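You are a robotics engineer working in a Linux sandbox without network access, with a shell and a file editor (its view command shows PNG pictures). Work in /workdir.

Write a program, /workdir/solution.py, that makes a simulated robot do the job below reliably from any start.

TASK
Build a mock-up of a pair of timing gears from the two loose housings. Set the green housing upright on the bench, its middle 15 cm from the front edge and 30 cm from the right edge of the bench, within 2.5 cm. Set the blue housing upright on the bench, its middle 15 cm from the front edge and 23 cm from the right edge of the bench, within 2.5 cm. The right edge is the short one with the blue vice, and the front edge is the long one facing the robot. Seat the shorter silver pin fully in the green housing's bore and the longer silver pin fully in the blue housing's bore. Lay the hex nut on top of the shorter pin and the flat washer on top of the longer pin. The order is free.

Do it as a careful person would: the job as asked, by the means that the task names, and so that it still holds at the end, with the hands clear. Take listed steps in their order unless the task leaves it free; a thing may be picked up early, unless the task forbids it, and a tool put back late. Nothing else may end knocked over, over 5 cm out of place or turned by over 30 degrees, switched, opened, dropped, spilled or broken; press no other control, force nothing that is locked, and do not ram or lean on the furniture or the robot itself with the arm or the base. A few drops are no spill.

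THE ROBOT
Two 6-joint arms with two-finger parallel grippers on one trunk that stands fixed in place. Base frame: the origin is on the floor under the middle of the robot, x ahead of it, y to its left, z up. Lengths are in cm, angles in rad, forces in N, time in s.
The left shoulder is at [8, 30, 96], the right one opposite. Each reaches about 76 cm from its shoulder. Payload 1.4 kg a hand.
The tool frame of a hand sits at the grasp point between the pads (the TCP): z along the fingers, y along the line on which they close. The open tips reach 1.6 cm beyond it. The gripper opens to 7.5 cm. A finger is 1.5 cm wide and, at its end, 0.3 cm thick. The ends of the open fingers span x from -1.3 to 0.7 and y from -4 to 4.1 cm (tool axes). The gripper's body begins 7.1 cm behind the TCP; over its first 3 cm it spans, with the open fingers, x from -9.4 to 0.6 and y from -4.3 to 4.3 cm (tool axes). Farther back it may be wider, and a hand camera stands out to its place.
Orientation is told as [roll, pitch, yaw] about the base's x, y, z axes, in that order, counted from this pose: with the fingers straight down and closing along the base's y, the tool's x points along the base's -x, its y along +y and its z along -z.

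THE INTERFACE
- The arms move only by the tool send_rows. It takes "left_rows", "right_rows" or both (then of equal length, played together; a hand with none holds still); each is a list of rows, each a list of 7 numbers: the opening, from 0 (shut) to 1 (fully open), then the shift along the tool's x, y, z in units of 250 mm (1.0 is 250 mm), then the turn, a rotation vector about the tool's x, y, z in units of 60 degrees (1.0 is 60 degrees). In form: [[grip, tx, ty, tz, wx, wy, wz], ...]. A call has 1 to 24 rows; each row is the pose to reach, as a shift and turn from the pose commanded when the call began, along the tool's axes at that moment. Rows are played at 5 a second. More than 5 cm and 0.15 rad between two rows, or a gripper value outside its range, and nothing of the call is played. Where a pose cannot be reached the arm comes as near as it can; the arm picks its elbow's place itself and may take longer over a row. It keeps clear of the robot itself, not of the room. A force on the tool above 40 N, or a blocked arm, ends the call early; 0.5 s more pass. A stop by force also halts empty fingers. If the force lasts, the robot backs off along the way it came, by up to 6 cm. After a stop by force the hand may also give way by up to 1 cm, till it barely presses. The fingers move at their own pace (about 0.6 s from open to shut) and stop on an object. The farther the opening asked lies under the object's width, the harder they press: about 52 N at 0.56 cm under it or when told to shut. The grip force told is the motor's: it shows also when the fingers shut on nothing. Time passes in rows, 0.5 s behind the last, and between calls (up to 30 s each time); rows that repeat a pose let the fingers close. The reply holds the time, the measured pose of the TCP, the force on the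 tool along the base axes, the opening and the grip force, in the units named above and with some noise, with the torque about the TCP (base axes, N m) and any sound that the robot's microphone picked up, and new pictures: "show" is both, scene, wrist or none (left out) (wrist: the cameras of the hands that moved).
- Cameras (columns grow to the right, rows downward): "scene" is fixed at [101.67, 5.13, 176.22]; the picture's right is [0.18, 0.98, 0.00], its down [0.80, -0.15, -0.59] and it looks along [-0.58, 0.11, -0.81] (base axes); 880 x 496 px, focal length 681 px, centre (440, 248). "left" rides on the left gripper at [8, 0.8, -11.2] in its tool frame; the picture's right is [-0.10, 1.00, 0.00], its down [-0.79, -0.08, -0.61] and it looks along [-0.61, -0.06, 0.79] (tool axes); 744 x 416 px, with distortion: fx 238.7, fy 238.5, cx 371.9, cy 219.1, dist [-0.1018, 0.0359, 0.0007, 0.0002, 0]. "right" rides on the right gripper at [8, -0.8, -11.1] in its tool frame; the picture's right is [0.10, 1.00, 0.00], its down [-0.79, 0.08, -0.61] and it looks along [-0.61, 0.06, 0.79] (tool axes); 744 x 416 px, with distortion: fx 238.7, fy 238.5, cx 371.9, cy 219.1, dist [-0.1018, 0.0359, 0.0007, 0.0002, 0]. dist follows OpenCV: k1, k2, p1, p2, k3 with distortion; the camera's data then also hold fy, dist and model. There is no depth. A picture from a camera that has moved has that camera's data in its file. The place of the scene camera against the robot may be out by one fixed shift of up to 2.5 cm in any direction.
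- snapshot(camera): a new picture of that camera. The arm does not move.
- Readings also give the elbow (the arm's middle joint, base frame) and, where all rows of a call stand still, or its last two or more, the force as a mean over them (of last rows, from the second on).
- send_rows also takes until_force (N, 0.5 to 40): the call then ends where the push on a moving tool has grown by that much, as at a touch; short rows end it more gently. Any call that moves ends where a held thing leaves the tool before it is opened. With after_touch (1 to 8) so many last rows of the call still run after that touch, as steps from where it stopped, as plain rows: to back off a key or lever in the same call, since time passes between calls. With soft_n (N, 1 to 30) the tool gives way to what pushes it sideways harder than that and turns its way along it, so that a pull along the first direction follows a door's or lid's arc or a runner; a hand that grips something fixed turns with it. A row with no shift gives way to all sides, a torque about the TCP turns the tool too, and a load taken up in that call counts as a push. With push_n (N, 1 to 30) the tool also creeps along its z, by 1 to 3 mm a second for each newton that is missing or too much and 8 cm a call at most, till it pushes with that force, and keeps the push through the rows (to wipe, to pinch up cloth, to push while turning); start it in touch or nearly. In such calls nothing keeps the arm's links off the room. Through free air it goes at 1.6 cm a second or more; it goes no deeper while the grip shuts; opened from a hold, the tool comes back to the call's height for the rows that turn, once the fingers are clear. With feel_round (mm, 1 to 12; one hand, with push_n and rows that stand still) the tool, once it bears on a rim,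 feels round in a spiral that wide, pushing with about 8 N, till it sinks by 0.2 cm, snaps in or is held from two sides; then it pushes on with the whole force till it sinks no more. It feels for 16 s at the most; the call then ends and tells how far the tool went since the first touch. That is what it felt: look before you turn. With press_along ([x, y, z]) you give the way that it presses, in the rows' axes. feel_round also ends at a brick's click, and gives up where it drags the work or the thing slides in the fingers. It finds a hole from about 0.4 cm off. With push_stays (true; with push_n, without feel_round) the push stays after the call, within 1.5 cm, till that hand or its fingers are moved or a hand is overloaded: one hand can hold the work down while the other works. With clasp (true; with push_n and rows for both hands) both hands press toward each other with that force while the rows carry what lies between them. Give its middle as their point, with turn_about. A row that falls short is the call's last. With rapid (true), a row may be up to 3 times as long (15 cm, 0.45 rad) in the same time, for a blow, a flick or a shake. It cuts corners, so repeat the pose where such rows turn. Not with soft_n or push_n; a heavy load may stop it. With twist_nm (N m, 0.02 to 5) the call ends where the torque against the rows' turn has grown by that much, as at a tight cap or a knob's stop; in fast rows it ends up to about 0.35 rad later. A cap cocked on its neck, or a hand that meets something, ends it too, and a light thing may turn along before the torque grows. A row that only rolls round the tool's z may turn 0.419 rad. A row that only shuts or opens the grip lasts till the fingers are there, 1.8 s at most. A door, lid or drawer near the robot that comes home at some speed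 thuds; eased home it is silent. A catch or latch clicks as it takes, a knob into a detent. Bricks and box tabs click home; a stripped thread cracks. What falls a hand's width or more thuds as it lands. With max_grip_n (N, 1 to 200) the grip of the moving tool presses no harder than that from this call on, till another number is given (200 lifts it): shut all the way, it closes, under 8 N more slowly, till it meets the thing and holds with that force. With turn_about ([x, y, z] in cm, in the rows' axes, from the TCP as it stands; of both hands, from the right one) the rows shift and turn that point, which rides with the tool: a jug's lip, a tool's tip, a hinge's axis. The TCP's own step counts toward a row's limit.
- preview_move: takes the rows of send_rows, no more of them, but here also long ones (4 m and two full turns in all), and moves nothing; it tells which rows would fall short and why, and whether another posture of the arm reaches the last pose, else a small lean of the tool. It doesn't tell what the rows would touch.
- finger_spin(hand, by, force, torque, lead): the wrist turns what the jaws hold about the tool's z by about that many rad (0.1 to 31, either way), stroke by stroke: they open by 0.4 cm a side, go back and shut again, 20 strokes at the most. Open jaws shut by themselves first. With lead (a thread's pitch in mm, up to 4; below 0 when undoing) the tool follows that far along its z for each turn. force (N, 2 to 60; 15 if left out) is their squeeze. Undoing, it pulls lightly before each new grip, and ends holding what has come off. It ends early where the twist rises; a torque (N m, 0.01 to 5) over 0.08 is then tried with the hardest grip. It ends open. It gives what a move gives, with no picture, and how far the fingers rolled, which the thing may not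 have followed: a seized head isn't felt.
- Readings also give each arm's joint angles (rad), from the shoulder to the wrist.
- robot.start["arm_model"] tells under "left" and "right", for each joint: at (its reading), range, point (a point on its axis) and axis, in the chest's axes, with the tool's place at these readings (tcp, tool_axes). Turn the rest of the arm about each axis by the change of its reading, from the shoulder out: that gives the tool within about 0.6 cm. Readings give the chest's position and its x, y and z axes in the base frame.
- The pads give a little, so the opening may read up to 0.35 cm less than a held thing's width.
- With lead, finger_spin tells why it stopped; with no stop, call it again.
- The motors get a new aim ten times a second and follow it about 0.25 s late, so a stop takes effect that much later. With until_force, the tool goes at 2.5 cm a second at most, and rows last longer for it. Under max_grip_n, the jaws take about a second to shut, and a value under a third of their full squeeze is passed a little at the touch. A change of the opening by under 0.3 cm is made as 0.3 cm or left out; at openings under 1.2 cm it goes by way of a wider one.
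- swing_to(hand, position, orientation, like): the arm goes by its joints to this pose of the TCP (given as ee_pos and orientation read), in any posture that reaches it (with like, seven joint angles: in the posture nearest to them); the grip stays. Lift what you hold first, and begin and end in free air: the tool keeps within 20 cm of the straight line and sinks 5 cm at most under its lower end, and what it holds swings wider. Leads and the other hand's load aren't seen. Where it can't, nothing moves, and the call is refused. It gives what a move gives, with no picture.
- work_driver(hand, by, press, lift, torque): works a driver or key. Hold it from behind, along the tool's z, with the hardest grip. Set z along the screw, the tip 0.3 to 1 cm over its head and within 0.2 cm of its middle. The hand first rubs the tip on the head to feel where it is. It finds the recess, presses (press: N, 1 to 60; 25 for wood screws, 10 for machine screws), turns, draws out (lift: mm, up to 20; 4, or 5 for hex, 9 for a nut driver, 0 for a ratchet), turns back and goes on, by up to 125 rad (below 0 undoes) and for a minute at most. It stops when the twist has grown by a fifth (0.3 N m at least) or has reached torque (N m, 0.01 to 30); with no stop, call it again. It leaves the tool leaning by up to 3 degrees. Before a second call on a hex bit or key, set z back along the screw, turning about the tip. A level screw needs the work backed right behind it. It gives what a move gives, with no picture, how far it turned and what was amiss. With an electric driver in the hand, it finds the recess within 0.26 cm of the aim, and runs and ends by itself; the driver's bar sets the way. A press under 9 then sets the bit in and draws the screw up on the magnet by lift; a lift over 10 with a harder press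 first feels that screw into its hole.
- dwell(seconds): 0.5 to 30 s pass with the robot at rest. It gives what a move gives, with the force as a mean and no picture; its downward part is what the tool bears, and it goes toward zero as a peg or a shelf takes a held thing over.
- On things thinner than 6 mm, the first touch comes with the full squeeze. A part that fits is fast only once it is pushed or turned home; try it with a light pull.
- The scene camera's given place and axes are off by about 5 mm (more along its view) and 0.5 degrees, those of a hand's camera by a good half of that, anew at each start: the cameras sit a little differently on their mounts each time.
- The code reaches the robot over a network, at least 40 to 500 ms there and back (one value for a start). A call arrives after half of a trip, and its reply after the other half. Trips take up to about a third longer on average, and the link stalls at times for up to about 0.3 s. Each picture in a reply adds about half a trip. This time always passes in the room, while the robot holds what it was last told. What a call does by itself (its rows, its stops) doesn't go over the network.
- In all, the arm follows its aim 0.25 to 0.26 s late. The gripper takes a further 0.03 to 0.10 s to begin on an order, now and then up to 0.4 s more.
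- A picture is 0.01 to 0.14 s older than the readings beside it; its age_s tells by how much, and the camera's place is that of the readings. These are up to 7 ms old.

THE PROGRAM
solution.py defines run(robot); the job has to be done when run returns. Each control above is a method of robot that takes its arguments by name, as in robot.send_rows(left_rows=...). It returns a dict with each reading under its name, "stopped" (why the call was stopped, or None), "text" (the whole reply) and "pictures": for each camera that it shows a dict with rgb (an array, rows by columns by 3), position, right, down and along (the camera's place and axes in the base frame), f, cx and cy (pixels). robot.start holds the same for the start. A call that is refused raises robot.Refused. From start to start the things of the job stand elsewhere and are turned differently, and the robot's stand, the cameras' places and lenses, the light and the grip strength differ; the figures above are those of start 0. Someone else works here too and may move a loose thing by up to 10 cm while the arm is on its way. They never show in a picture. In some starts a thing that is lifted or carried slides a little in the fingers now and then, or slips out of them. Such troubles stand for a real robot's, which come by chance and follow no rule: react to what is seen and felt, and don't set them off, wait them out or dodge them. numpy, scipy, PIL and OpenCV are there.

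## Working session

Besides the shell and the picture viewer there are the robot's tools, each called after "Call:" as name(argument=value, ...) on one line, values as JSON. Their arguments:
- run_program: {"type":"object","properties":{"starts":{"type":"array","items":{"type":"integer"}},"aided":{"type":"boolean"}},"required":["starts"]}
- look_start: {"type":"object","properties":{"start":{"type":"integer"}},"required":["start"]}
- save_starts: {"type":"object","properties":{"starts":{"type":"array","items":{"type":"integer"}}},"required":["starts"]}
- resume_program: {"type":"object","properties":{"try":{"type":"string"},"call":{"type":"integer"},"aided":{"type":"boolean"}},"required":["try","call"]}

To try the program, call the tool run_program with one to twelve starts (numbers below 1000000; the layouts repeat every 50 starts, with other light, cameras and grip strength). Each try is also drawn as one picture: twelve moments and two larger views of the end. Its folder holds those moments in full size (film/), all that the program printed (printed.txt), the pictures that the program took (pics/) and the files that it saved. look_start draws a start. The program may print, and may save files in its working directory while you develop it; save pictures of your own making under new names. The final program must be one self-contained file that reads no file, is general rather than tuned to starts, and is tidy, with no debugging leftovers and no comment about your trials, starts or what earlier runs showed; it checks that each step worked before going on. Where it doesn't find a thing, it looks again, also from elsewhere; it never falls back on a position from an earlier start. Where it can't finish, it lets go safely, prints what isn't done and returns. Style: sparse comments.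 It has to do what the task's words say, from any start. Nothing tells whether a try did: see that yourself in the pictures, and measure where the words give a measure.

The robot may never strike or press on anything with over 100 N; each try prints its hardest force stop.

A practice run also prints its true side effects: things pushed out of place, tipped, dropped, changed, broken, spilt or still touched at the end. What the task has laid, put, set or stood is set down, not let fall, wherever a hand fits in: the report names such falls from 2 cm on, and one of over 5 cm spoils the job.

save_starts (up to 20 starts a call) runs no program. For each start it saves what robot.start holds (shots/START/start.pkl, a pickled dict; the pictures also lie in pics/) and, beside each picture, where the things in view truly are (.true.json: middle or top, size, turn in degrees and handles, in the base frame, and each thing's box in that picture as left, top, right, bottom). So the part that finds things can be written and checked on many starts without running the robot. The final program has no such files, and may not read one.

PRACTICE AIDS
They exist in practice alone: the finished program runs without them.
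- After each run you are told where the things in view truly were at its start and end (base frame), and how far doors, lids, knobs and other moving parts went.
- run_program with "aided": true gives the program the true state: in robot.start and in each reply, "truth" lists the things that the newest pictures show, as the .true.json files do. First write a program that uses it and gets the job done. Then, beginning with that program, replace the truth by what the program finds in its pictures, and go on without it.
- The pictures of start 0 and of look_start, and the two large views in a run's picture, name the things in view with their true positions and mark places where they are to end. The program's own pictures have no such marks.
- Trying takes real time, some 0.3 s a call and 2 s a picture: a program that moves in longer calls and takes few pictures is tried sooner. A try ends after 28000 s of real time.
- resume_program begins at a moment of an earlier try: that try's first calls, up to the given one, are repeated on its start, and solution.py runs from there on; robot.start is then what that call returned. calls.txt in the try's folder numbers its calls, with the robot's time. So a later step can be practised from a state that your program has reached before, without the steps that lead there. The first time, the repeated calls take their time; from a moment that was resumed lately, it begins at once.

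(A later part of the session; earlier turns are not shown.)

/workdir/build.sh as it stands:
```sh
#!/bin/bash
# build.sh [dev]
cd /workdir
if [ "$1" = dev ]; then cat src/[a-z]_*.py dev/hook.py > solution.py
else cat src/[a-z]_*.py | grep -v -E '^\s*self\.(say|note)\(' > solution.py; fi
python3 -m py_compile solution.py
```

Call:
run_program(starts=[46,96,146,88,89,90,91,92,93,94,95,97], aided=true)

```text
start 46: the program ran to its end; ended at 318 s after 199 calls; force stops 0; side effects: none; picture: runs/034_start46/film.png
truly, at the start (base frame, cm): spare bearing housing middle [42.3, 19.1, 83.0], turned -87.0 degrees; right bench top top [46.0, 29.0, 82.0], turned -90.0 degrees; chipped bearing housing middle [40.3, -21.9, 83.1], turned -121.0 degrees; short aluminium pin middle [55.5, 17.7, 84.4], turned 79.0 degrees; bore top [42.3, 19.1, 82.0], turned -67.0 degrees; aluminium pin middle [56.7, -23.6, 84.8], turned -3.0 degrees; bore top [40.3, -21.9, 82.0], turned -133.0 degrees; nut middle [34.9, 8.4, 82.4], turned 144.0 degrees; washer middle [37.7, -5.7, 82.1], turned -126.0 degrees; vice jaw middle [70.0, -28.7, 88.4], slid to 0.0 (shut 0.0, open 8.0); vice screw bar middle [70.0, -37.5, 86.6], turned to 0.0 degrees (shut 0.0, open 200.0); pad of batch cards middle [65.0, 45.0, 82.4], turned -93.0 degrees; spray bottle middle [76.0, -6.0, 95.5], turned -70.0 degrees
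truly, at the end (base frame, cm): spare bearing housing middle [47.2, -0.8, 83.0], turned -108.0 degrees; right bench top top [46.0, 29.0, 82.0], turned -90.0 degrees; chipped bearing housing middle [46.9, -8.1, 83.1], turned -105.0 degrees; short aluminium pin middle [47.2, -0.8, 84.4], turned 47.0 degrees; bore top [47.2, -0.8, 82.0], turned -88.0 degrees; aluminium pin middle [47.0, -8.1, 84.8], turned 27.0 degrees; bore top [46.9, -8.1, 82.0], turned -117.0 degrees; nut middle [47.3, -1.0, 87.2], turned 144.0 degrees; washer middle [46.7, -8.2, 87.8], turned -136.0 degrees; parts scale tare button middle [61.4, 20.5, 83.9], slid to -0.0 (shut 0.0, open 0.2); pad of batch cards middle [65.0, 45.0, 82.4], turned -93.0 degrees
truly, parts that move: vice jaw slides from 0 (shut) to 80 (open) mm: 0 at the start, 0 to 0 on the way, 0 at the end; vice screw bar turns from 0 (shut) to 200 (open) degrees: 0 at the start, 0 to 0 on the way, 0 at the end; parts scale tare button slides from 0 (shut) to 2 (open) mm: -0 at the start, -0 to -0 on the way, -0 at the end; spray bottle trigger turns from 0 (shut) to 20 (open) degrees: -0 at the start, -0 to -0 on the way, -0 at the end
blue 0.1 green 0.3 short 0.0 z2.4 long 0.1 z2.8 nut 0.2 z5.2 washer 0.3 z5.8
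looks 59 cpu 25 []

start 96: the program ran to its end; ended at 419 s after 225 calls; force stops 0; side effects: none; picture: runs/034_start96/film.png
truly, at the start (base frame, cm): spare bearing housing middle [42.3, 19.1, 83.0], turned -87.0 degrees; right bench top top [46.0, 29.0, 82.0], turned -90.0 degrees; chipped bearing housing middle [40.3, -21.9, 83.1], turned -121.0 degrees; short aluminium pin middle [55.5, 17.7, 84.4], turned 79.0 degrees; bore top [42.3, 19.1, 82.0], turned -67.0 degrees; aluminium pin middle [56.7, -23.6, 84.8], turned -3.0 degrees; bore top [40.3, -21.9, 82.0], turned -133.0 degrees; nut middle [34.9, 8.4, 82.4], turned 144.0 degrees; washer middle [37.7, -5.7, 82.1], turned -126.0 degrees; pad of batch cards middle [65.0, 45.0, 82.4], turned -93.0 degrees
truly, at the end (base frame, cm): spare bearing housing middle [47.1, -1.0, 83.0], turned -109.0 degrees; right bench top top [46.0, 29.0, 82.0], turned -90.0 degrees; chipped bearing housing middle [46.9, -7.8, 83.1], turned -107.0 degrees; short aluminium pin middle [47.1, -1.0, 84.4], turned 46.0 degrees; bore top [47.1, -1.0, 82.0], turned -89.0 degrees; aluminium pin middle [46.9, -7.8, 84.8], turned 27.0 degrees; bore top [46.9, -7.8, 82.0], turned -119.0 degrees; nut middle [47.2, -1.1, 87.2], turned 141.0 degrees; washer middle [46.6, -8.1, 87.8], turned -136.0 degrees; parts scale tare button middle [61.4, 20.5, 83.9], slid to -0.0 (shut 0.0, open 0.2); pad of batch cards middle [65.0, 45.0, 82.4], turned -93.0 degrees
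truly, parts that move: vice jaw slides from 0 (shut) to 80 (open) mm: 0 at the start, 0 to 0 on the way, 0 at the end; parts scale tare button slides from 0 (shut) to 2 (open) mm: -0 at the start, -0 to -0 on the way, -0 at the end; vice screw bar turns from 0 (shut) to 200 (open) degrees: 0 at the start, 0 to 0 on the way, 0 at the end; spray bottle trigger turns from 0 (shut) to 20 (open) degrees: -0 at the start, -0 to -0 on the way, -0 at the end; press ram slides from 0 (shut) to 36 (open) mm: 0 at the start, 0 to 0 on the way, 0 at the end
blue 0.2 green 0.1 short 0.0 z2.4 long 0.0 z2.8 nut 0.1 z5.2 washer 0.4 z5.8
looks 76 cpu 36 []

start 146: the program ran to its end; ended at 339 s after 199 calls; force stops 0; side effects: none; picture: runs/034_start146/film.png
truly, at the start (base frame, cm): spare bearing housing middle [42.3, 19.1, 83.0], turned -87.0 degrees; right bench top top [46.0, 29.0, 82.0], turned -90.0 degrees; chipped bearing housing middle [40.3, -21.9, 83.1], turned -121.0 degrees; short aluminium pin middle [55.5, 17.7, 84.4], turned 79.0 degrees; bore top [42.3, 19.1, 82.0], turned -67.0 degrees; aluminium pin middle [56.7, -23.6, 84.8], turned -3.0 degrees; bore top [40.3, -21.9, 82.0], turned -133.0 degrees; nut middle [34.9, 8.4, 82.4], turned 144.0 degrees; washer middle [37.7, -5.7, 82.1], turned -126.0 degrees; pad of batch cards middle [65.0, 45.0, 82.4], turned -93.0 degrees
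truly, at the end (base frame, cm): spare bearing housing middle [47.7, -0.5, 83.0], turned -108.0 degrees; right bench top top [46.0, 29.0, 82.0], turned -90.0 degrees; chipped bearing housing middle [46.7, -8.3, 83.1], turned -105.0 degrees; short aluminium pin middle [47.7, -0.5, 84.4], turned 47.0 degrees; bore top [47.7, -0.5, 82.0], turned -88.0 degrees; aluminium pin middle [46.7, -8.3, 84.8], turned 27.0 degrees; bore top [46.7, -8.3, 82.0], turned -117.0 degrees; nut middle [47.2, -0.9, 87.2], turned 155.0 degrees; washer middle [46.5, -8.4, 87.8], turned -138.0 degrees; parts scale tare button middle [61.4, 20.5, 83.9], slid to -0.0 (shut 0.0, open 0.2); pad of batch cards middle [65.0, 45.0, 82.4], turned -93.0 degrees
truly, parts that move: vice jaw slides from 0 (shut) to 80 (open) mm: 0 at the start, 0 to 0 on the way, 0 at the end; parts scale tare button slides from 0 (shut) to 2 (open) mm: -0 at the start, -0 to -0 on the way, -0 at the end; vice screw bar turns from 0 (shut) to 200 (open) degrees: 0 at the start, 0 to 0 on the way, 0 at the end; spray bottle trigger turns from 0 (shut) to 20 (open) degrees: -0 at the start, -0 to -0 on the way, -0 at the end
blue 0.4 green 0.9 short 0.0 z2.4 long 0.0 z2.8 nut 0.6 z5.2 washer 0.2 z5.8
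looks 59 cpu 25 []

start 88: the program ran to its end; ended at 336 s after 208 calls; force stops 0; side effects: none; picture: runs/034_start88/film.png
truly, at the start (base frame, cm): spare bearing housing middle [45.7, 21.0, 83.0], turned 95.0 degrees; right bench top top [51.0, 29.0, 82.0], turned -90.0 degrees; chipped bearing housing middle [47.0, -21.0, 83.1], turned -90.0 degrees; short aluminium pin middle [51.6, 8.9, 84.4], turned -143.0 degrees; bore top [45.7, 21.0, 82.0], turned 115.0 degrees; aluminium pin middle [55.7, -25.6, 84.8], turned -69.0 degrees; bore top [47.0, -21.0, 82.0], turned -102.0 degrees; nut middle [46.8, -6.3, 82.4], turned -147.0 degrees; washer middle [40.0, 1.4, 82.1], turned 180.0 degrees
truly, at the end (base frame, cm): spare bearing housing middle [51.9, -0.9, 83.0], turned 83.0 degrees; right bench top top [51.0, 29.0, 82.0], turned -90.0 degrees; chipped bearing housing middle [51.9, -8.2, 83.1], turned -77.0 degrees; short aluminium pin middle [51.9, -0.8, 84.4], turned -152.0 degrees; bore top [51.9, -0.9, 82.0], turned 103.0 degrees; aluminium pin middle [51.9, -8.2, 84.8], turned -48.0 degrees; bore top [51.9, -8.2, 82.0], turned -89.0 degrees; nut middle [51.9, -0.8, 87.2], turned -148.0 degrees; washer middle [52.1, -8.3, 87.8], turned 161.0 degrees; parts scale tare button middle [66.4, 20.5, 83.9], slid to -0.0 (shut 0.0, open 0.2)
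truly, parts that move: parts scale tare button slides from 0 (shut) to 2 (open) mm: -0 at the start, -0 to -0 on the way, -0 at the end; vice jaw slides from 0 (shut) to 80 (open) mm: 0 at the start, 0 to 0 on the way, 0 at the end; vice screw bar turns from 0 (shut) to 200 (open) degrees: 0 at the start, 0 to 0 on the way, 0 at the end; spray bottle trigger turns from 0 (shut) to 20 (open) degrees: -0 at the start, -0 to -0 on the way, -0 at the end
blue 0.2 green 0.1 short 0.1 z2.4 long 0.0 z2.8 nut 0.0 z5.2 washer 0.2 z5.8
looks 60 cpu 28 []

start 89: the program ran to its end; ended at 371 s after 199 calls; force stops 0; side effects: none; picture: runs/034_start89/film.png
truly, at the start (base frame, cm): spare bearing housing middle [48.3, 18.2, 83.0], turned 7.0 degrees; right bench top top [51.0, 29.0, 82.0], turned -90.0 degrees; chipped bearing housing middle [47.5, -22.9, 83.1], turned 126.0 degrees; short aluminium pin middle [52.9, 12.1, 84.4], turned -76.0 degrees; bore top [48.3, 18.2, 82.0], turned 27.0 degrees; aluminium pin middle [59.8, -24.6, 84.8], turned 146.0 degrees; bore top [47.5, -22.9, 82.0], turned 114.0 degrees; nut middle [42.2, -6.1, 82.4], turned 40.0 degrees; washer middle [41.3, -14.0, 82.1], turned 125.0 degrees; parts scale tare button middle [66.4, 20.5, 83.9], slid to -0.0 (shut 0.0, open 0.2); pad of batch cards middle [70.0, 45.0, 82.4], turned -93.0 degrees; parts scale middle [75.0, 26.0, 82.9], turned -90.0 degrees; sponge middle [69.0, 8.0, 83.6]; rubber stamp middle [81.0, 45.0, 85.9], turned -86.0 degrees
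truly, at the end (base frame, cm): spare bearing housing middle [52.1, -0.9, 83.0], turned -8.0 degrees; right bench top top [51.0, 29.0, 82.0], turned -90.0 degrees; chipped bearing housing middle [52.0, -8.2, 83.1], turned 142.0 degrees; short aluminium pin middle [52.1, -0.9, 84.4], turned -88.0 degrees; bore top [52.1, -0.9, 82.0], turned 12.0 degrees; aluminium pin middle [52.0, -8.2, 84.8], turned 166.0 degrees; bore top [52.0, -8.2, 82.0], turned 130.0 degrees; nut middle [52.2, -0.9, 87.2], turned 33.0 degrees; washer middle [51.8, -8.2, 87.8], turned 130.0 degrees; parts scale tare button middle [66.4, 20.5, 83.9], slid to -0.0 (shut 0.0, open 0.2)
truly, parts that move: parts scale tare button slides from 0 (shut) to 2 (open) mm: -0 at the start, -0 to -0 on the way, -0 at the end; vice jaw slides from 0 (shut) to 80 (open) mm: 0 at the start, 0 to 0 on the way, 0 at the end; vice screw bar turns from 0 (shut) to 200 (open) degrees: 0 at the start, 0 to 0 on the way, 0 at the end; spray bottle trigger turns from 0 (shut) to 20 (open) degrees: -0 at the start, -0 to -0 on the way, -0 at the end
blue 0.2 green 0.1 short 0.0 z2.4 long 0.0 z2.8 nut 0.1 z5.2 washer 0.2 z5.8
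looks 62 cpu 28 []

start 90: the program ran to its end; ended at 458 s after 217 calls; force stops 0; side effects: none; picture: runs/034_start90/film.png
truly, at the start (base frame, cm): spare bearing housing middle [40.9, 17.5, 83.0], turned 3.0 degrees; right bench top top [46.0, 24.0, 82.0], turned -90.0 degrees; chipped bearing housing middle [39.4, -13.1, 83.1], turned -161.0 degrees; short aluminium pin middle [51.8, 6.1, 84.4], turned -36.0 degrees; bore top [40.9, 17.5, 82.0], turned 23.0 degrees; aluminium pin middle [47.6, -20.8, 84.8], turned -90.0 degrees; bore top [39.4, -13.1, 82.0], turned -173.0 degrees; nut middle [38.6, 7.9, 82.4], turned 52.0 degrees; washer middle [32.9, -5.7, 82.1], turned 90.0 degrees; parts scale tare button middle [61.4, 15.5, 83.9], slid to -0.0 (shut 0.0, open 0.2); pad of batch cards middle [65.0, 40.0, 82.4], turned -93.0 degrees; vice jaw middle [70.0, -33.7, 88.4], slid to 0.0 (shut 0.0, open 8.0); parts scale middle [70.0, 21.0, 82.9], turned -90.0 degrees; vice screw bar middle [70.0, -42.5, 86.6], turned to 0.0 degrees (shut 0.0, open 200.0); sponge middle [64.0, 3.0, 83.6]; rubber stamp middle [76.0, 40.0, 85.9], turned -86.0 degrees
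truly, at the end (base frame, cm): spare bearing housing middle [47.3, -6.1, 83.0], turned -20.0 degrees; right bench top top [46.0, 24.0, 82.0], turned -90.0 degrees; chipped bearing housing middle [47.3, -13.4, 83.1], turned -165.0 degrees; short aluminium pin middle [47.4, -6.1, 84.4], turned -50.0 degrees; bore top [47.3, -6.1, 82.0], turned 0.0 degrees; aluminium pin middle [47.3, -13.4, 84.8], turned -80.0 degrees; bore top [47.3, -13.4, 82.0], turned -177.0 degrees; nut middle [47.3, -6.2, 87.2], turned 32.0 degrees; washer middle [47.1, -13.5, 87.8], turned 69.0 degrees; parts scale tare button middle [61.4, 15.5, 83.9], slid to -0.0 (shut 0.0, open 0.2); pad of batch cards middle [65.0, 40.0, 82.4], turned -93.0 degrees; vice jaw middle [70.0, -33.7, 88.4], slid to 0.0 (shut 0.0, open 8.0)
truly, parts that move: parts scale tare button slides from 0 (shut) to 2 (open) mm: -0 at the start, -0 to -0 on the way, -0 at the end; vice jaw slides from 0 (shut) to 80 (open) mm: 0 at the start, 0 to 0 on the way, 0 at the end; vice screw bar turns from 0 (shut) to 200 (open) degrees: 0 at the start, 0 to 0 on the way, 0 at the end; spray bottle trigger turns from 0 (shut) to 20 (open) degrees: -0 at the start, -0 to -0 on the way, -0 at the end
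blue 0.5 green 0.3 short 0.1 z2.4 long 0.0 z2.8 nut 0.1 z5.2 washer 0.2 z5.8
looks 63 cpu 25 []

start 91: the program ran to its end; ended at 387 s after 213 calls; force stops 0; side effects: none; picture: runs/034_start91/film.png
truly, at the start (base frame, cm): spare bearing housing middle [52.4, 19.9, 83.0], turned 142.0 degrees; right bench top top [56.0, 24.0, 82.0], turned -90.0 degrees; chipped bearing housing middle [53.6, -24.5, 83.1], turned 0.0 degrees; short aluminium pin middle [59.6, 14.3, 84.4], turned 123.0 degrees; bore top [52.4, 19.9, 82.0], turned 162.0 degrees; aluminium pin middle [66.0, -14.0, 84.8], turned 38.0 degrees; bore top [53.6, -24.5, 82.0], turned -12.0 degrees; nut middle [49.5, 6.8, 82.4], turned 108.0 degrees; washer middle [45.3, -4.3, 82.1], turned 140.0 degrees; parts scale tare button middle [71.4, 15.5, 83.9], slid to -0.0 (shut 0.0, open 0.2); pad of batch cards middle [75.0, 40.0, 82.4], turned -93.0 degrees; vice jaw middle [80.0, -33.7, 88.4], slid to 0.0 (shut 0.0, open 8.0); parts scale middle [80.0, 21.0, 82.9], turned -90.0 degrees; vice screw bar middle [80.0, -42.5, 86.6], turned to 0.0 degrees (shut 0.0, open 200.0); sponge middle [74.0, 3.0, 83.6]
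truly, at the end (base frame, cm): spare bearing housing middle [56.6, -6.0, 83.0], turned 120.0 degrees; right bench top top [56.0, 24.0, 82.0], turned -90.0 degrees; chipped bearing housing middle [57.0, -13.1, 83.1], turned 12.0 degrees; short aluminium pin middle [56.6, -6.0, 84.4], turned 102.0 degrees; bore top [56.6, -6.0, 82.0], turned 140.0 degrees; aluminium pin middle [57.0, -13.0, 84.8], turned 41.0 degrees; bore top [57.0, -13.1, 82.0], turned 0.0 degrees; nut middle [56.6, -6.0, 87.2], turned 112.0 degrees; washer middle [57.0, -13.1, 87.8], turned 124.0 degrees
truly, parts that move: parts scale tare button slides from 0 (shut) to 2 (open) mm: -0 at the start, -0 to -0 on the way, -0 at the end; vice jaw slides from 0 (shut) to 80 (open) mm: 0 at the start, 0 to 0 on the way, 0 at the end; vice screw bar turns from 0 (shut) to 200 (open) degrees: 0 at the start, 0 to 0 on the way, 0 at the end; spray bottle trigger turns from 0 (shut) to 20 (open) degrees: -0 at the start, -0 to -0 on the way, -0 at the end
blue 0.1 green 0.4 short 0.0 z2.4 long 0.1 z2.8 nut 0.0 z5.2 washer 0.1 z5.8
looks 60 cpu 29 []

start 92: the program ran to its end; ended at 347 s after 200 calls; force stops 0; side effects: none; picture: runs/034_start92/film.png
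truly, at the start (base frame, cm): spare bearing housing middle [56.9, 20.6, 83.0], turned -87.0 degrees; right bench top top [56.0, 24.0, 82.0], turned -90.0 degrees; chipped bearing housing middle [54.5, -24.6, 83.1], turned -1.0 degrees; short aluminium pin middle [64.1, 10.7, 84.4], turned 132.0 degrees; bore top [56.9, 20.6, 82.0], turned -67.0 degrees; aluminium pin middle [63.7, -17.5, 84.8], turned -67.0 degrees; bore top [54.5, -24.6, 82.0], turned -13.0 degrees; nut middle [54.7, 3.6, 82.4], turned -169.0 degrees; washer middle [45.6, -29.4, 82.1], turned -94.0 degrees
truly, at the end (base frame, cm): spare bearing housing middle [56.9, -6.1, 83.0], turned -111.0 degrees; right bench top top [56.0, 24.0, 82.0], turned -90.0 degrees; chipped bearing housing middle [57.1, -13.3, 83.1], turned 12.0 degrees; short aluminium pin middle [56.9, -6.0, 84.4], turned 116.0 degrees; bore top [56.9, -6.1, 82.0], turned -91.0 degrees; aluminium pin middle [57.1, -13.2, 84.8], turned -61.0 degrees; bore top [57.1, -13.3, 82.0], turned 0.0 degrees; nut middle [57.0, -6.0, 87.2], turned 176.0 degrees; washer middle [57.0, -13.1, 87.8], turned -77.0 degrees
truly, parts that move: vice jaw slides from 0 (shut) to 80 (open) mm: 0 at the start, 0 to 0 on the way, 0 at the end; vice screw bar turns from 0 (shut) to 200 (open) degrees: 0 at the start, 0 to 0 on the way, 0 at the end; spray bottle trigger turns from 0 (shut) to 20 (open) degrees: -0 at the start, -0 to -0 on the way, -0 at the end; parts scale tare button slides from 0 (shut) to 2 (open) mm: -0 at the start, -0 to -0 on the way, -0 at the end
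blue 0.3 green 0.1 short 0.1 z2.4 long 0.1 z2.8 nut 0.1 z5.2 washer 0.1 z5.8
looks 60 cpu 28 []

start 93: the program ran to its end; ended at 335 s after 200 calls; force stops 0; side effects: none; picture: runs/034_start93/film.png
truly, at the start (base frame, cm): spare bearing housing middle [46.9, 24.7, 83.0], turned -59.0 degrees; right bench top top [51.0, 29.0, 82.0], turned -90.0 degrees; chipped bearing housing middle [48.1, -16.6, 83.1], turned -171.0 degrees; short aluminium pin middle [64.1, 1.1, 84.4], turned -2.0 degrees; bore top [46.9, 24.7, 82.0], turned -39.0 degrees; aluminium pin middle [57.5, -24.8, 84.8], turned -177.0 degrees; bore top [48.1, -16.6, 82.0], turned 177.0 degrees; nut middle [45.1, -2.6, 82.4], turned -129.0 degrees; washer middle [54.7, -15.3, 82.1], turned -94.0 degrees
truly, at the end (base frame, cm): spare bearing housing middle [51.9, -0.8, 83.0], turned -87.0 degrees; right bench top top [51.0, 29.0, 82.0], turned -90.0 degrees; chipped bearing housing middle [52.0, -8.3, 83.1], turned -164.0 degrees; short aluminium pin middle [51.9, -0.8, 84.4], turned -20.0 degrees; bore top [51.9, -0.8, 82.0], turned -67.0 degrees; aluminium pin middle [52.0, -8.3, 84.8], turned -158.0 degrees; bore top [52.0, -8.3, 82.0], turned -176.0 degrees; nut middle [51.8, -0.6, 87.2], turned -147.0 degrees; washer middle [51.8, -8.1, 87.8], turned -79.0 degrees; parts scale tare button middle [66.4, 20.5, 83.9], slid to -0.0 (shut 0.0, open 0.2)
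truly, parts that move: parts scale tare button slides from 0 (shut) to 2 (open) mm: -0 at the start, -0 to -0 on the way, -0 at the end; vice jaw slides from 0 (shut) to 80 (open) mm: 0 at the start, 0 to 0 on the way, 0 at the end; vice screw bar turns from 0 (shut) to 200 (open) degrees: 0 at the start, 0 to 0 on the way, 0 at the end; spray bottle trigger turns from 0 (shut) to 20 (open) degrees: -0 at the start, -0 to -0 on the way, -0 at the end
blue 0.3 green 0.2 short 0.0 z2.4 long 0.0 z2.8 nut 0.2 z5.2 washer 0.3 z5.8
looks 60 cpu 27 []

start 94: the program ran to its end; ended at 405 s after 206 calls; force stops 0; side effects: none; picture: runs/034_start94/film.png
truly, at the start (base frame, cm): spare bearing housing middle [38.5, 22.1, 83.0], turned 140.0 degrees; right bench top top [46.0, 29.0, 82.0], turned -90.0 degrees; chipped bearing housing middle [39.9, -24.1, 83.1], turned 1.0 degrees; short aluminium pin middle [49.5, 13.5, 84.4], turned -26.0 degrees; bore top [38.5, 22.1, 82.0], turned 160.0 degrees; aluminium pin middle [52.3, -25.5, 84.8], turned -149.0 degrees; bore top [39.9, -24.1, 82.0], turned -11.0 degrees; nut middle [33.5, 1.1, 82.4], turned -159.0 degrees; washer middle [38.9, -9.0, 82.1], turned -139.0 degrees; parts scale tare button middle [61.4, 20.5, 83.9], slid to -0.0 (shut 0.0, open 0.2); pad of batch cards middle [65.0, 45.0, 82.4], turned -93.0 degrees; parts scale middle [70.0, 26.0, 82.9], turned -90.0 degrees; sponge middle [64.0, 8.0, 83.6]
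truly, at the end (base frame, cm): spare bearing housing middle [47.1, -1.0, 83.0], turned 115.0 degrees; right bench top top [46.0, 29.0, 82.0], turned -90.0 degrees; chipped bearing housing middle [46.9, -8.6, 83.1], turned 18.0 degrees; short aluminium pin middle [47.0, -1.1, 84.4], turned -42.0 degrees; bore top [47.1, -1.0, 82.0], turned 135.0 degrees; aluminium pin middle [46.9, -8.5, 84.8], turned -126.0 degrees; bore top [46.9, -8.6, 82.0], turned 6.0 degrees; nut middle [46.8, -1.2, 87.2], turned -158.0 degrees; washer middle [46.8, -8.6, 87.8], turned -135.0 degrees; parts scale tare button middle [61.4, 20.5, 83.9], slid to -0.0 (shut 0.0, open 0.2); pad of batch cards middle [65.0, 45.0, 82.4], turned -93.0 degrees; vice jaw middle [70.0, -28.7, 88.4], slid to 0.0 (shut 0.0, open 8.0); vice screw bar middle [70.0, -37.5, 86.6], turned to 0.0 degrees (shut 0.0, open 200.0)
truly, parts that move: parts scale tare button slides from 0 (shut) to 2 (open) mm: -0 at the start, -0 to -0 on the way, -0 at the end; vice jaw slides from 0 (shut) to 80 (open) mm: 0 at the start, 0 to 0 on the way, 0 at the end; vice screw bar turns from 0 (shut) to 200 (open) degrees: 0 at the start, 0 to 0 on the way, 0 at the end; spray bottle trigger turns from 0 (shut) to 20 (open) degrees: -0 at the start, -0 to -0 on the way, -0 at the end
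blue 0.6 green 0.1 short 0.1 z2.4 long 0.1 z2.8 nut 0.2 z5.2 washer 0.1 z5.8
looks 59 cpu 24 []

start 95: the program ran to its end; ended at 332 s after 212 calls; force stops 0; side effects: none; picture: runs/034_start95/film.png
truly, at the start (base frame, cm): spare bearing housing middle [43.7, 24.8, 83.0], turned -21.0 degrees; right bench top top [46.0, 29.0, 82.0], turned -90.0 degrees; chipped bearing housing middle [43.8, -22.4, 83.1], turned 99.0 degrees; short aluminium pin middle [41.6, 12.1, 84.4], turned -67.0 degrees; bore top [43.7, 24.8, 82.0], turned -1.0 degrees; aluminium pin middle [54.7, -21.6, 84.8], turned 120.0 degrees; bore top [43.8, -22.4, 82.0], turned 87.0 degrees; nut middle [49.3, 7.1, 82.4], turned 154.0 degrees; washer middle [39.9, -8.3, 82.1], turned 130.0 degrees; parts scale tare button middle [61.4, 20.5, 83.9], slid to -0.0 (shut 0.0, open 0.2); pad of batch cards middle [65.0, 45.0, 82.4], turned -93.0 degrees; parts scale middle [70.0, 26.0, 82.9], turned -90.0 degrees; sponge middle [64.0, 8.0, 83.6]
truly, at the end (base frame, cm): spare bearing housing middle [47.0, -0.8, 83.0], turned -82.0 degrees; right bench top top [46.0, 29.0, 82.0], turned -90.0 degrees; chipped bearing housing middle [46.9, -8.4, 83.1], turned 117.0 degrees; short aluminium pin middle [47.0, -0.9, 84.4], turned -77.0 degrees; bore top [47.0, -0.8, 82.0], turned -62.0 degrees; aluminium pin middle [46.9, -8.4, 84.8], turned 149.0 degrees; bore top [46.9, -8.4, 82.0], turned 105.0 degrees; nut middle [47.0, -0.9, 87.2], turned 144.0 degrees; washer middle [47.0, -8.4, 87.8], turned 134.0 degrees; parts scale tare button middle [61.4, 20.5, 83.9], slid to -0.0 (shut 0.0, open 0.2); pad of batch cards middle [65.0, 45.0, 82.4], turned -93.0 degrees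; vice jaw middle [70.0, -28.7, 88.4], slid to 0.0 (shut 0.0, open 8.0); vice screw bar middle [70.0, -37.5, 86.6], turned to 0.0 degrees (shut 0.0, open 200.0)
truly, parts that move: parts scale tare button slides from 0 (shut) to 2 (open) mm: -0 at the start, -0 to -0 on the way, -0 at the end; vice jaw slides from 0 (shut) to 80 (open) mm: 0 at the start, 0 to 0 on the way, 0 at the end; vice screw bar turns from 0 (shut) to 200 (open) degrees: 0 at the start, 0 to 0 on the way, 0 at the end; spray bottle trigger turns from 0 (shut) to 20 (open) degrees: -0 at the start, -0 to -0 on the way, -0 at the end
blue 0.4 green 0.2 short 0.1 z2.4 long 0.0 z2.8 nut 0.0 z5.2 washer 0.1 z5.8
looks 61 cpu 25 []

start 97: the program ran to its end; ended at 350 s after 207 calls; force stops 0; side effects: none; picture: runs/034_start97/film.png
truly, at the start (base frame, cm): spare bearing housing middle [51.5, 11.1, 83.0], turned 173.0 degrees; right bench top top [56.0, 24.0, 82.0], turned -90.0 degrees; chipped bearing housing middle [51.2, -28.5, 83.1], turned -151.0 degrees; short aluminium pin middle [64.8, 11.4, 84.4], turned 146.0 degrees; bore top [51.5, 11.1, 82.0], turned -167.0 degrees; aluminium pin middle [63.0, -27.2, 84.8], turned -121.0 degrees; bore top [51.2, -28.5, 82.0], turned -163.0 degrees; nut middle [45.4, 8.5, 82.4], turned -126.0 degrees; washer middle [44.0, -25.8, 82.1], turned -114.0 degrees
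truly, at the end (base frame, cm): spare bearing housing middle [56.9, -6.0, 83.0], turned 166.0 degrees; right bench top top [56.0, 24.0, 82.0], turned -90.0 degrees; chipped bearing housing middle [57.0, -13.2, 83.1], turned -133.0 degrees; short aluminium pin middle [56.9, -6.1, 84.4], turned 128.0 degrees; bore top [56.9, -6.0, 82.0], turned -174.0 degrees; aluminium pin middle [57.0, -13.2, 84.8], turned -105.0 degrees; bore top [57.0, -13.2, 82.0], turned -145.0 degrees; nut middle [56.9, -6.1, 87.2], turned -125.0 degrees; washer middle [56.9, -13.1, 87.8], turned -101.0 degrees
truly, parts that move: vice jaw slides from 0 (shut) to 80 (open) mm: 0 at the start, 0 to 0 on the way, 0 at the end; vice screw bar turns from 0 (shut) to 200 (open) degrees: 0 at the start, 0 to 0 on the way, 0 at the end; spray bottle trigger turns from 0 (shut) to 20 (open) degrees: -0 at the start, -0 to -0 on the way, -0 at the end; parts scale tare button slides from 0 (shut) to 2 (open) mm: -0 at the start, -0 to -0 on the way, -0 at the end
blue 0.2 green 0.1 short 0.1 z2.4 long 0.0 z2.8 nut 0.0 z5.2 washer 0.1 z5.8
looks 59 cpu 27 []
```

```bash
cd /workdir && grep -n -E "find|plan" runs/034_start96/out.txt | cut -c1-100 | uniq -f1 | head -40; echo; sed -n 1,45p runs/034_start96/out.txt | cut -c1-200; echo; awk '/plan nut/{f=1} /plan washer/{f=0} f' runs/034_start146/out.txt | cut -c1-200 | tail -16
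```

```text
1:0 find blue
5:5 find green
14:17 find long
21:24 find short
25:28 find nut
32:37 find washer
46:56 plan blue None right [10.   12.32 27.29  0.  ] cost 0.06
58:74 find nut
60:76 plan green None left [ 20.   -15.96 -36.59   0.  ] cost 0.22
72:96 find nut
74:98 plan long None right [35.   -2.79 27.95  0.  ] cost 0.97
94:130 find nut
96:132 plan short None left [ 35.    -3.16 -36.45   0.  ] cost 0.57
116:165 plan nut None left [ 25.   327.06 -36.7    0.  ] cost 0.29
130:188 find nut
132:190 plan washer None right [10.   37.15 28.33  5.  ] cost 0.47
149:216 find nut
152:220 find blue
154:222 find short

0 find blue
     L0 s  jump 
     also bl* 0.77/0.0 bl 0.84/0.5
     L1 r bl 0.90/1.0 jump [ 1.75 -0.22  0.61]
5 find green
     L2 s bl 0.85/0.3 jump 
     also gr* 0.89/0.0 gr 0.90/0.4
     L3 l gr 0.91/0.7 jump [0.13 0.47 0.07]
     L4 s bl 0.83/0.3 gr 0.91/0.5 jump 
     L5 r bl 0.92/1.2 jump [0.2  0.07 0.09]
     L6 r bl 0.90/1.2 jump [ 0.74  0.34 -0.09]
     also edges [0.34 0.12] [8 4]
     L7 s bl 0.85/0.3 gr 0.91/0.5 edges [0.02  nan] [5] jump 
17 find long
     L8 s bl 0.85/0.3 gr 0.90/0.4 edges [-0. nan] [4] jump 
     also lo* 0.59/0.0 lo 0.60/0.2
     L9 l lo 0.65/4.9 jump [-0.01 -0.   -0.02]
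     L10 s bl 0.81/0.3 gr 0.90/0.4 edges [ 0. nan] [4] jump 
     also lo* 0.58/0.0 lo 0.57/0.4
     L11 r lo 0.72/0.2 jump [-0.07  0.02 -0.03]
24 find short
     L12 s bl 0.85/0.3 gr 0.90/0.4 lo 0.69/0.3 edges [ 0. nan] [4] jump 
     also sh* 0.69/0.0 sh 0.70/0.3
     L13 l sh 0.73/1.0 jump [-0.18  0.1   0.34]
28 find nut
     L14 s bl 0.84/0.3 gr 0.90/0.4 lo 0.69/0.3 sh 0.74/0.3 edges [-0. nan] [5] jump 
     L15 s bl 0.84/0.3 gr 0.90/0.4 lo 0.68/0.3 sh 0.74/0.2 edges [-0. nan] [3] jump 
     L16 s bl 0.81/0.3 gr 0.90/0.4 lo 0.68/0.3 sh 0.75/0.2 edges [ 0. nan] [4] jump 
     L17 r bl 0.84/0.1 edges [ 0.15 -0.55] [8 2] jump [-0.02 -0.03 -0.01]
     also nu* 0.63/0.0 nurival -0.52/0.0 nu 0.64/0.2 nurival -0.52/0.0
     L18 l gr 0.91/2.1 sh 0.65/3.7 nu 0.75/2.0 nurival -0.73/0.0 edges [0.24  nan] [7] jump [-0.46  0.48 -0.13]
37 find washer
     L19 s bl 0.81/0.3 gr 0.90/0.4 lo 0.68/0.3 sh 0.75/0.2 nu 0.37/1.0 edges [-0. nan] [5] jump 
     L20 s bl 0.81/0.3 gr 0.90/0.4 lo 0.68/0.3 sh 0.72/0.2 nu 0.39/1.0 edges [-0.03   nan] [4] jump 
     also wa* 0.38/0.0 warival -0.66/0.0 wa 0.60/0.1
     L21 l sh 0.82/1.4 wa -0.44/3.4 jump [-0.05 -0.24  0.1 ]
     L22 l sh 0.66/1.8 wa -0.19/0.4 jump [ 0.04 -0.23 -0.07]
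     L23 l gr 0.86/1.3 sh 0.68/0.7 wa -0.13/3.3 jump [ 0.02 -0.15  0.14]
     L24 l sh 0.88/1.5 wa -0.23/2.0 jump [-0.28  0.1  -0.21]
     L25 s bl 0.80/0.3 gr 0.90/0.4 lo 0.69/0.2 sh 0.73/0.2 nu 0.37/1.4 edges [-0.02   nan] [5] jump 
     L26 r bl 0.87/0.0 edges [ 0.13 -0.45] [8 2] jump [-0.1  -0.06 -0.06]
     also wa* 0.46/0.0 warival -0.49/0.0 wa 0.47/0.2 warival -0.51/0.0
     L27 r bl 0.89/3.1 lo 0.65/4.0 nu 0.67/3.6 wa 0.51/2.4 warival -0.48/0.0 edges [0.02 0.5 ] [6 1] jump [-0.14  0.7  -0.01]
     L28 r bl 0.89/0.1 wa 0.44/0.5 edges [ 0.3 -0.1] [7 2] jump [ 0.   -0.12  0.05]
56 corner [ 32.39 -31.33]

135 plan nut None right [25.   38.91 34.53  0.  ] cost 0.31
135 plan nut None right [25.   38.91 34.53  0.  ] cost 0.31
     L43 r bl 0.69/2.1 gr 0.82/3.3 sh 0.77/2.5 nu 0.71/2.9 jump [-0.25  0.65 -0.03]
     L44 r gr 0.70/2.5 sh 0.69/1.4 nu 0.85/2.2 jump [-0.19  0.3  -0.23]
146 at [-0.   -0.07  0.19] | T [-12.8   8.9] z0.00 tilt 0
147 grip 1.53 | T [-13.1   9. ] z0.00 tilt 0
147 leg 11 1.40 | T [-13.1   9. ] z0.00 tilt 0
149 leg 5 4.60 | T [-4.6  2.9] z1.60 tilt 1
     L45 r bl 0.68/0.4 gr 0.79/0.4 lo 0.88/1.7 sh 0.62/1.9 nu 0.73/0.3 jump [-0.09  0.16  0.03]
     L46 r bl 0.72/1.0 gr 0.85/0.1 lo 0.86/0.4 sh 0.61/0.7 nu 0.73/0.0 jump [ 0.01 -0.   -0.  ]
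161 down [-0.16 -0.07 -0.07] | T [-0.4 -0.4] z4.80 tilt 1
     L47 r bl 0.70/1.1 gr 0.84/0.7 lo 0.83/0.6 sh 0.56/1.9 nu 0.70/0.9 jump [ 0.14  0.09 -0.15]
164 left [-0.33 -0.27  0.  ] True | T [-0.5 -0.4] z4.80 tilt 0
     L48 s bl 0.88/0.1 gr 0.79/0.5 lo 0.56/0.2 sh 0.46/3.0 nu 0.65/0.2 wa 0.79/0.5 edges [ 0.   -0.03] [11  4] jump 
```

```bash
cd /workdir && ./build.sh && wc -l solution.py && awk 'length>120' solution.py | wc -l; grep -n -E "say\(|note\(|truth|pickle|open\(|\.rel\(" solution.py; python3 -m pyflakes solution.py 2>&1 | head -3; md5sum solution.py
```

```text
1560 solution.py
0
python3.13: No module named pyflakes
b73e6121d918ae09201139e0d657fc6d  solution.py
```

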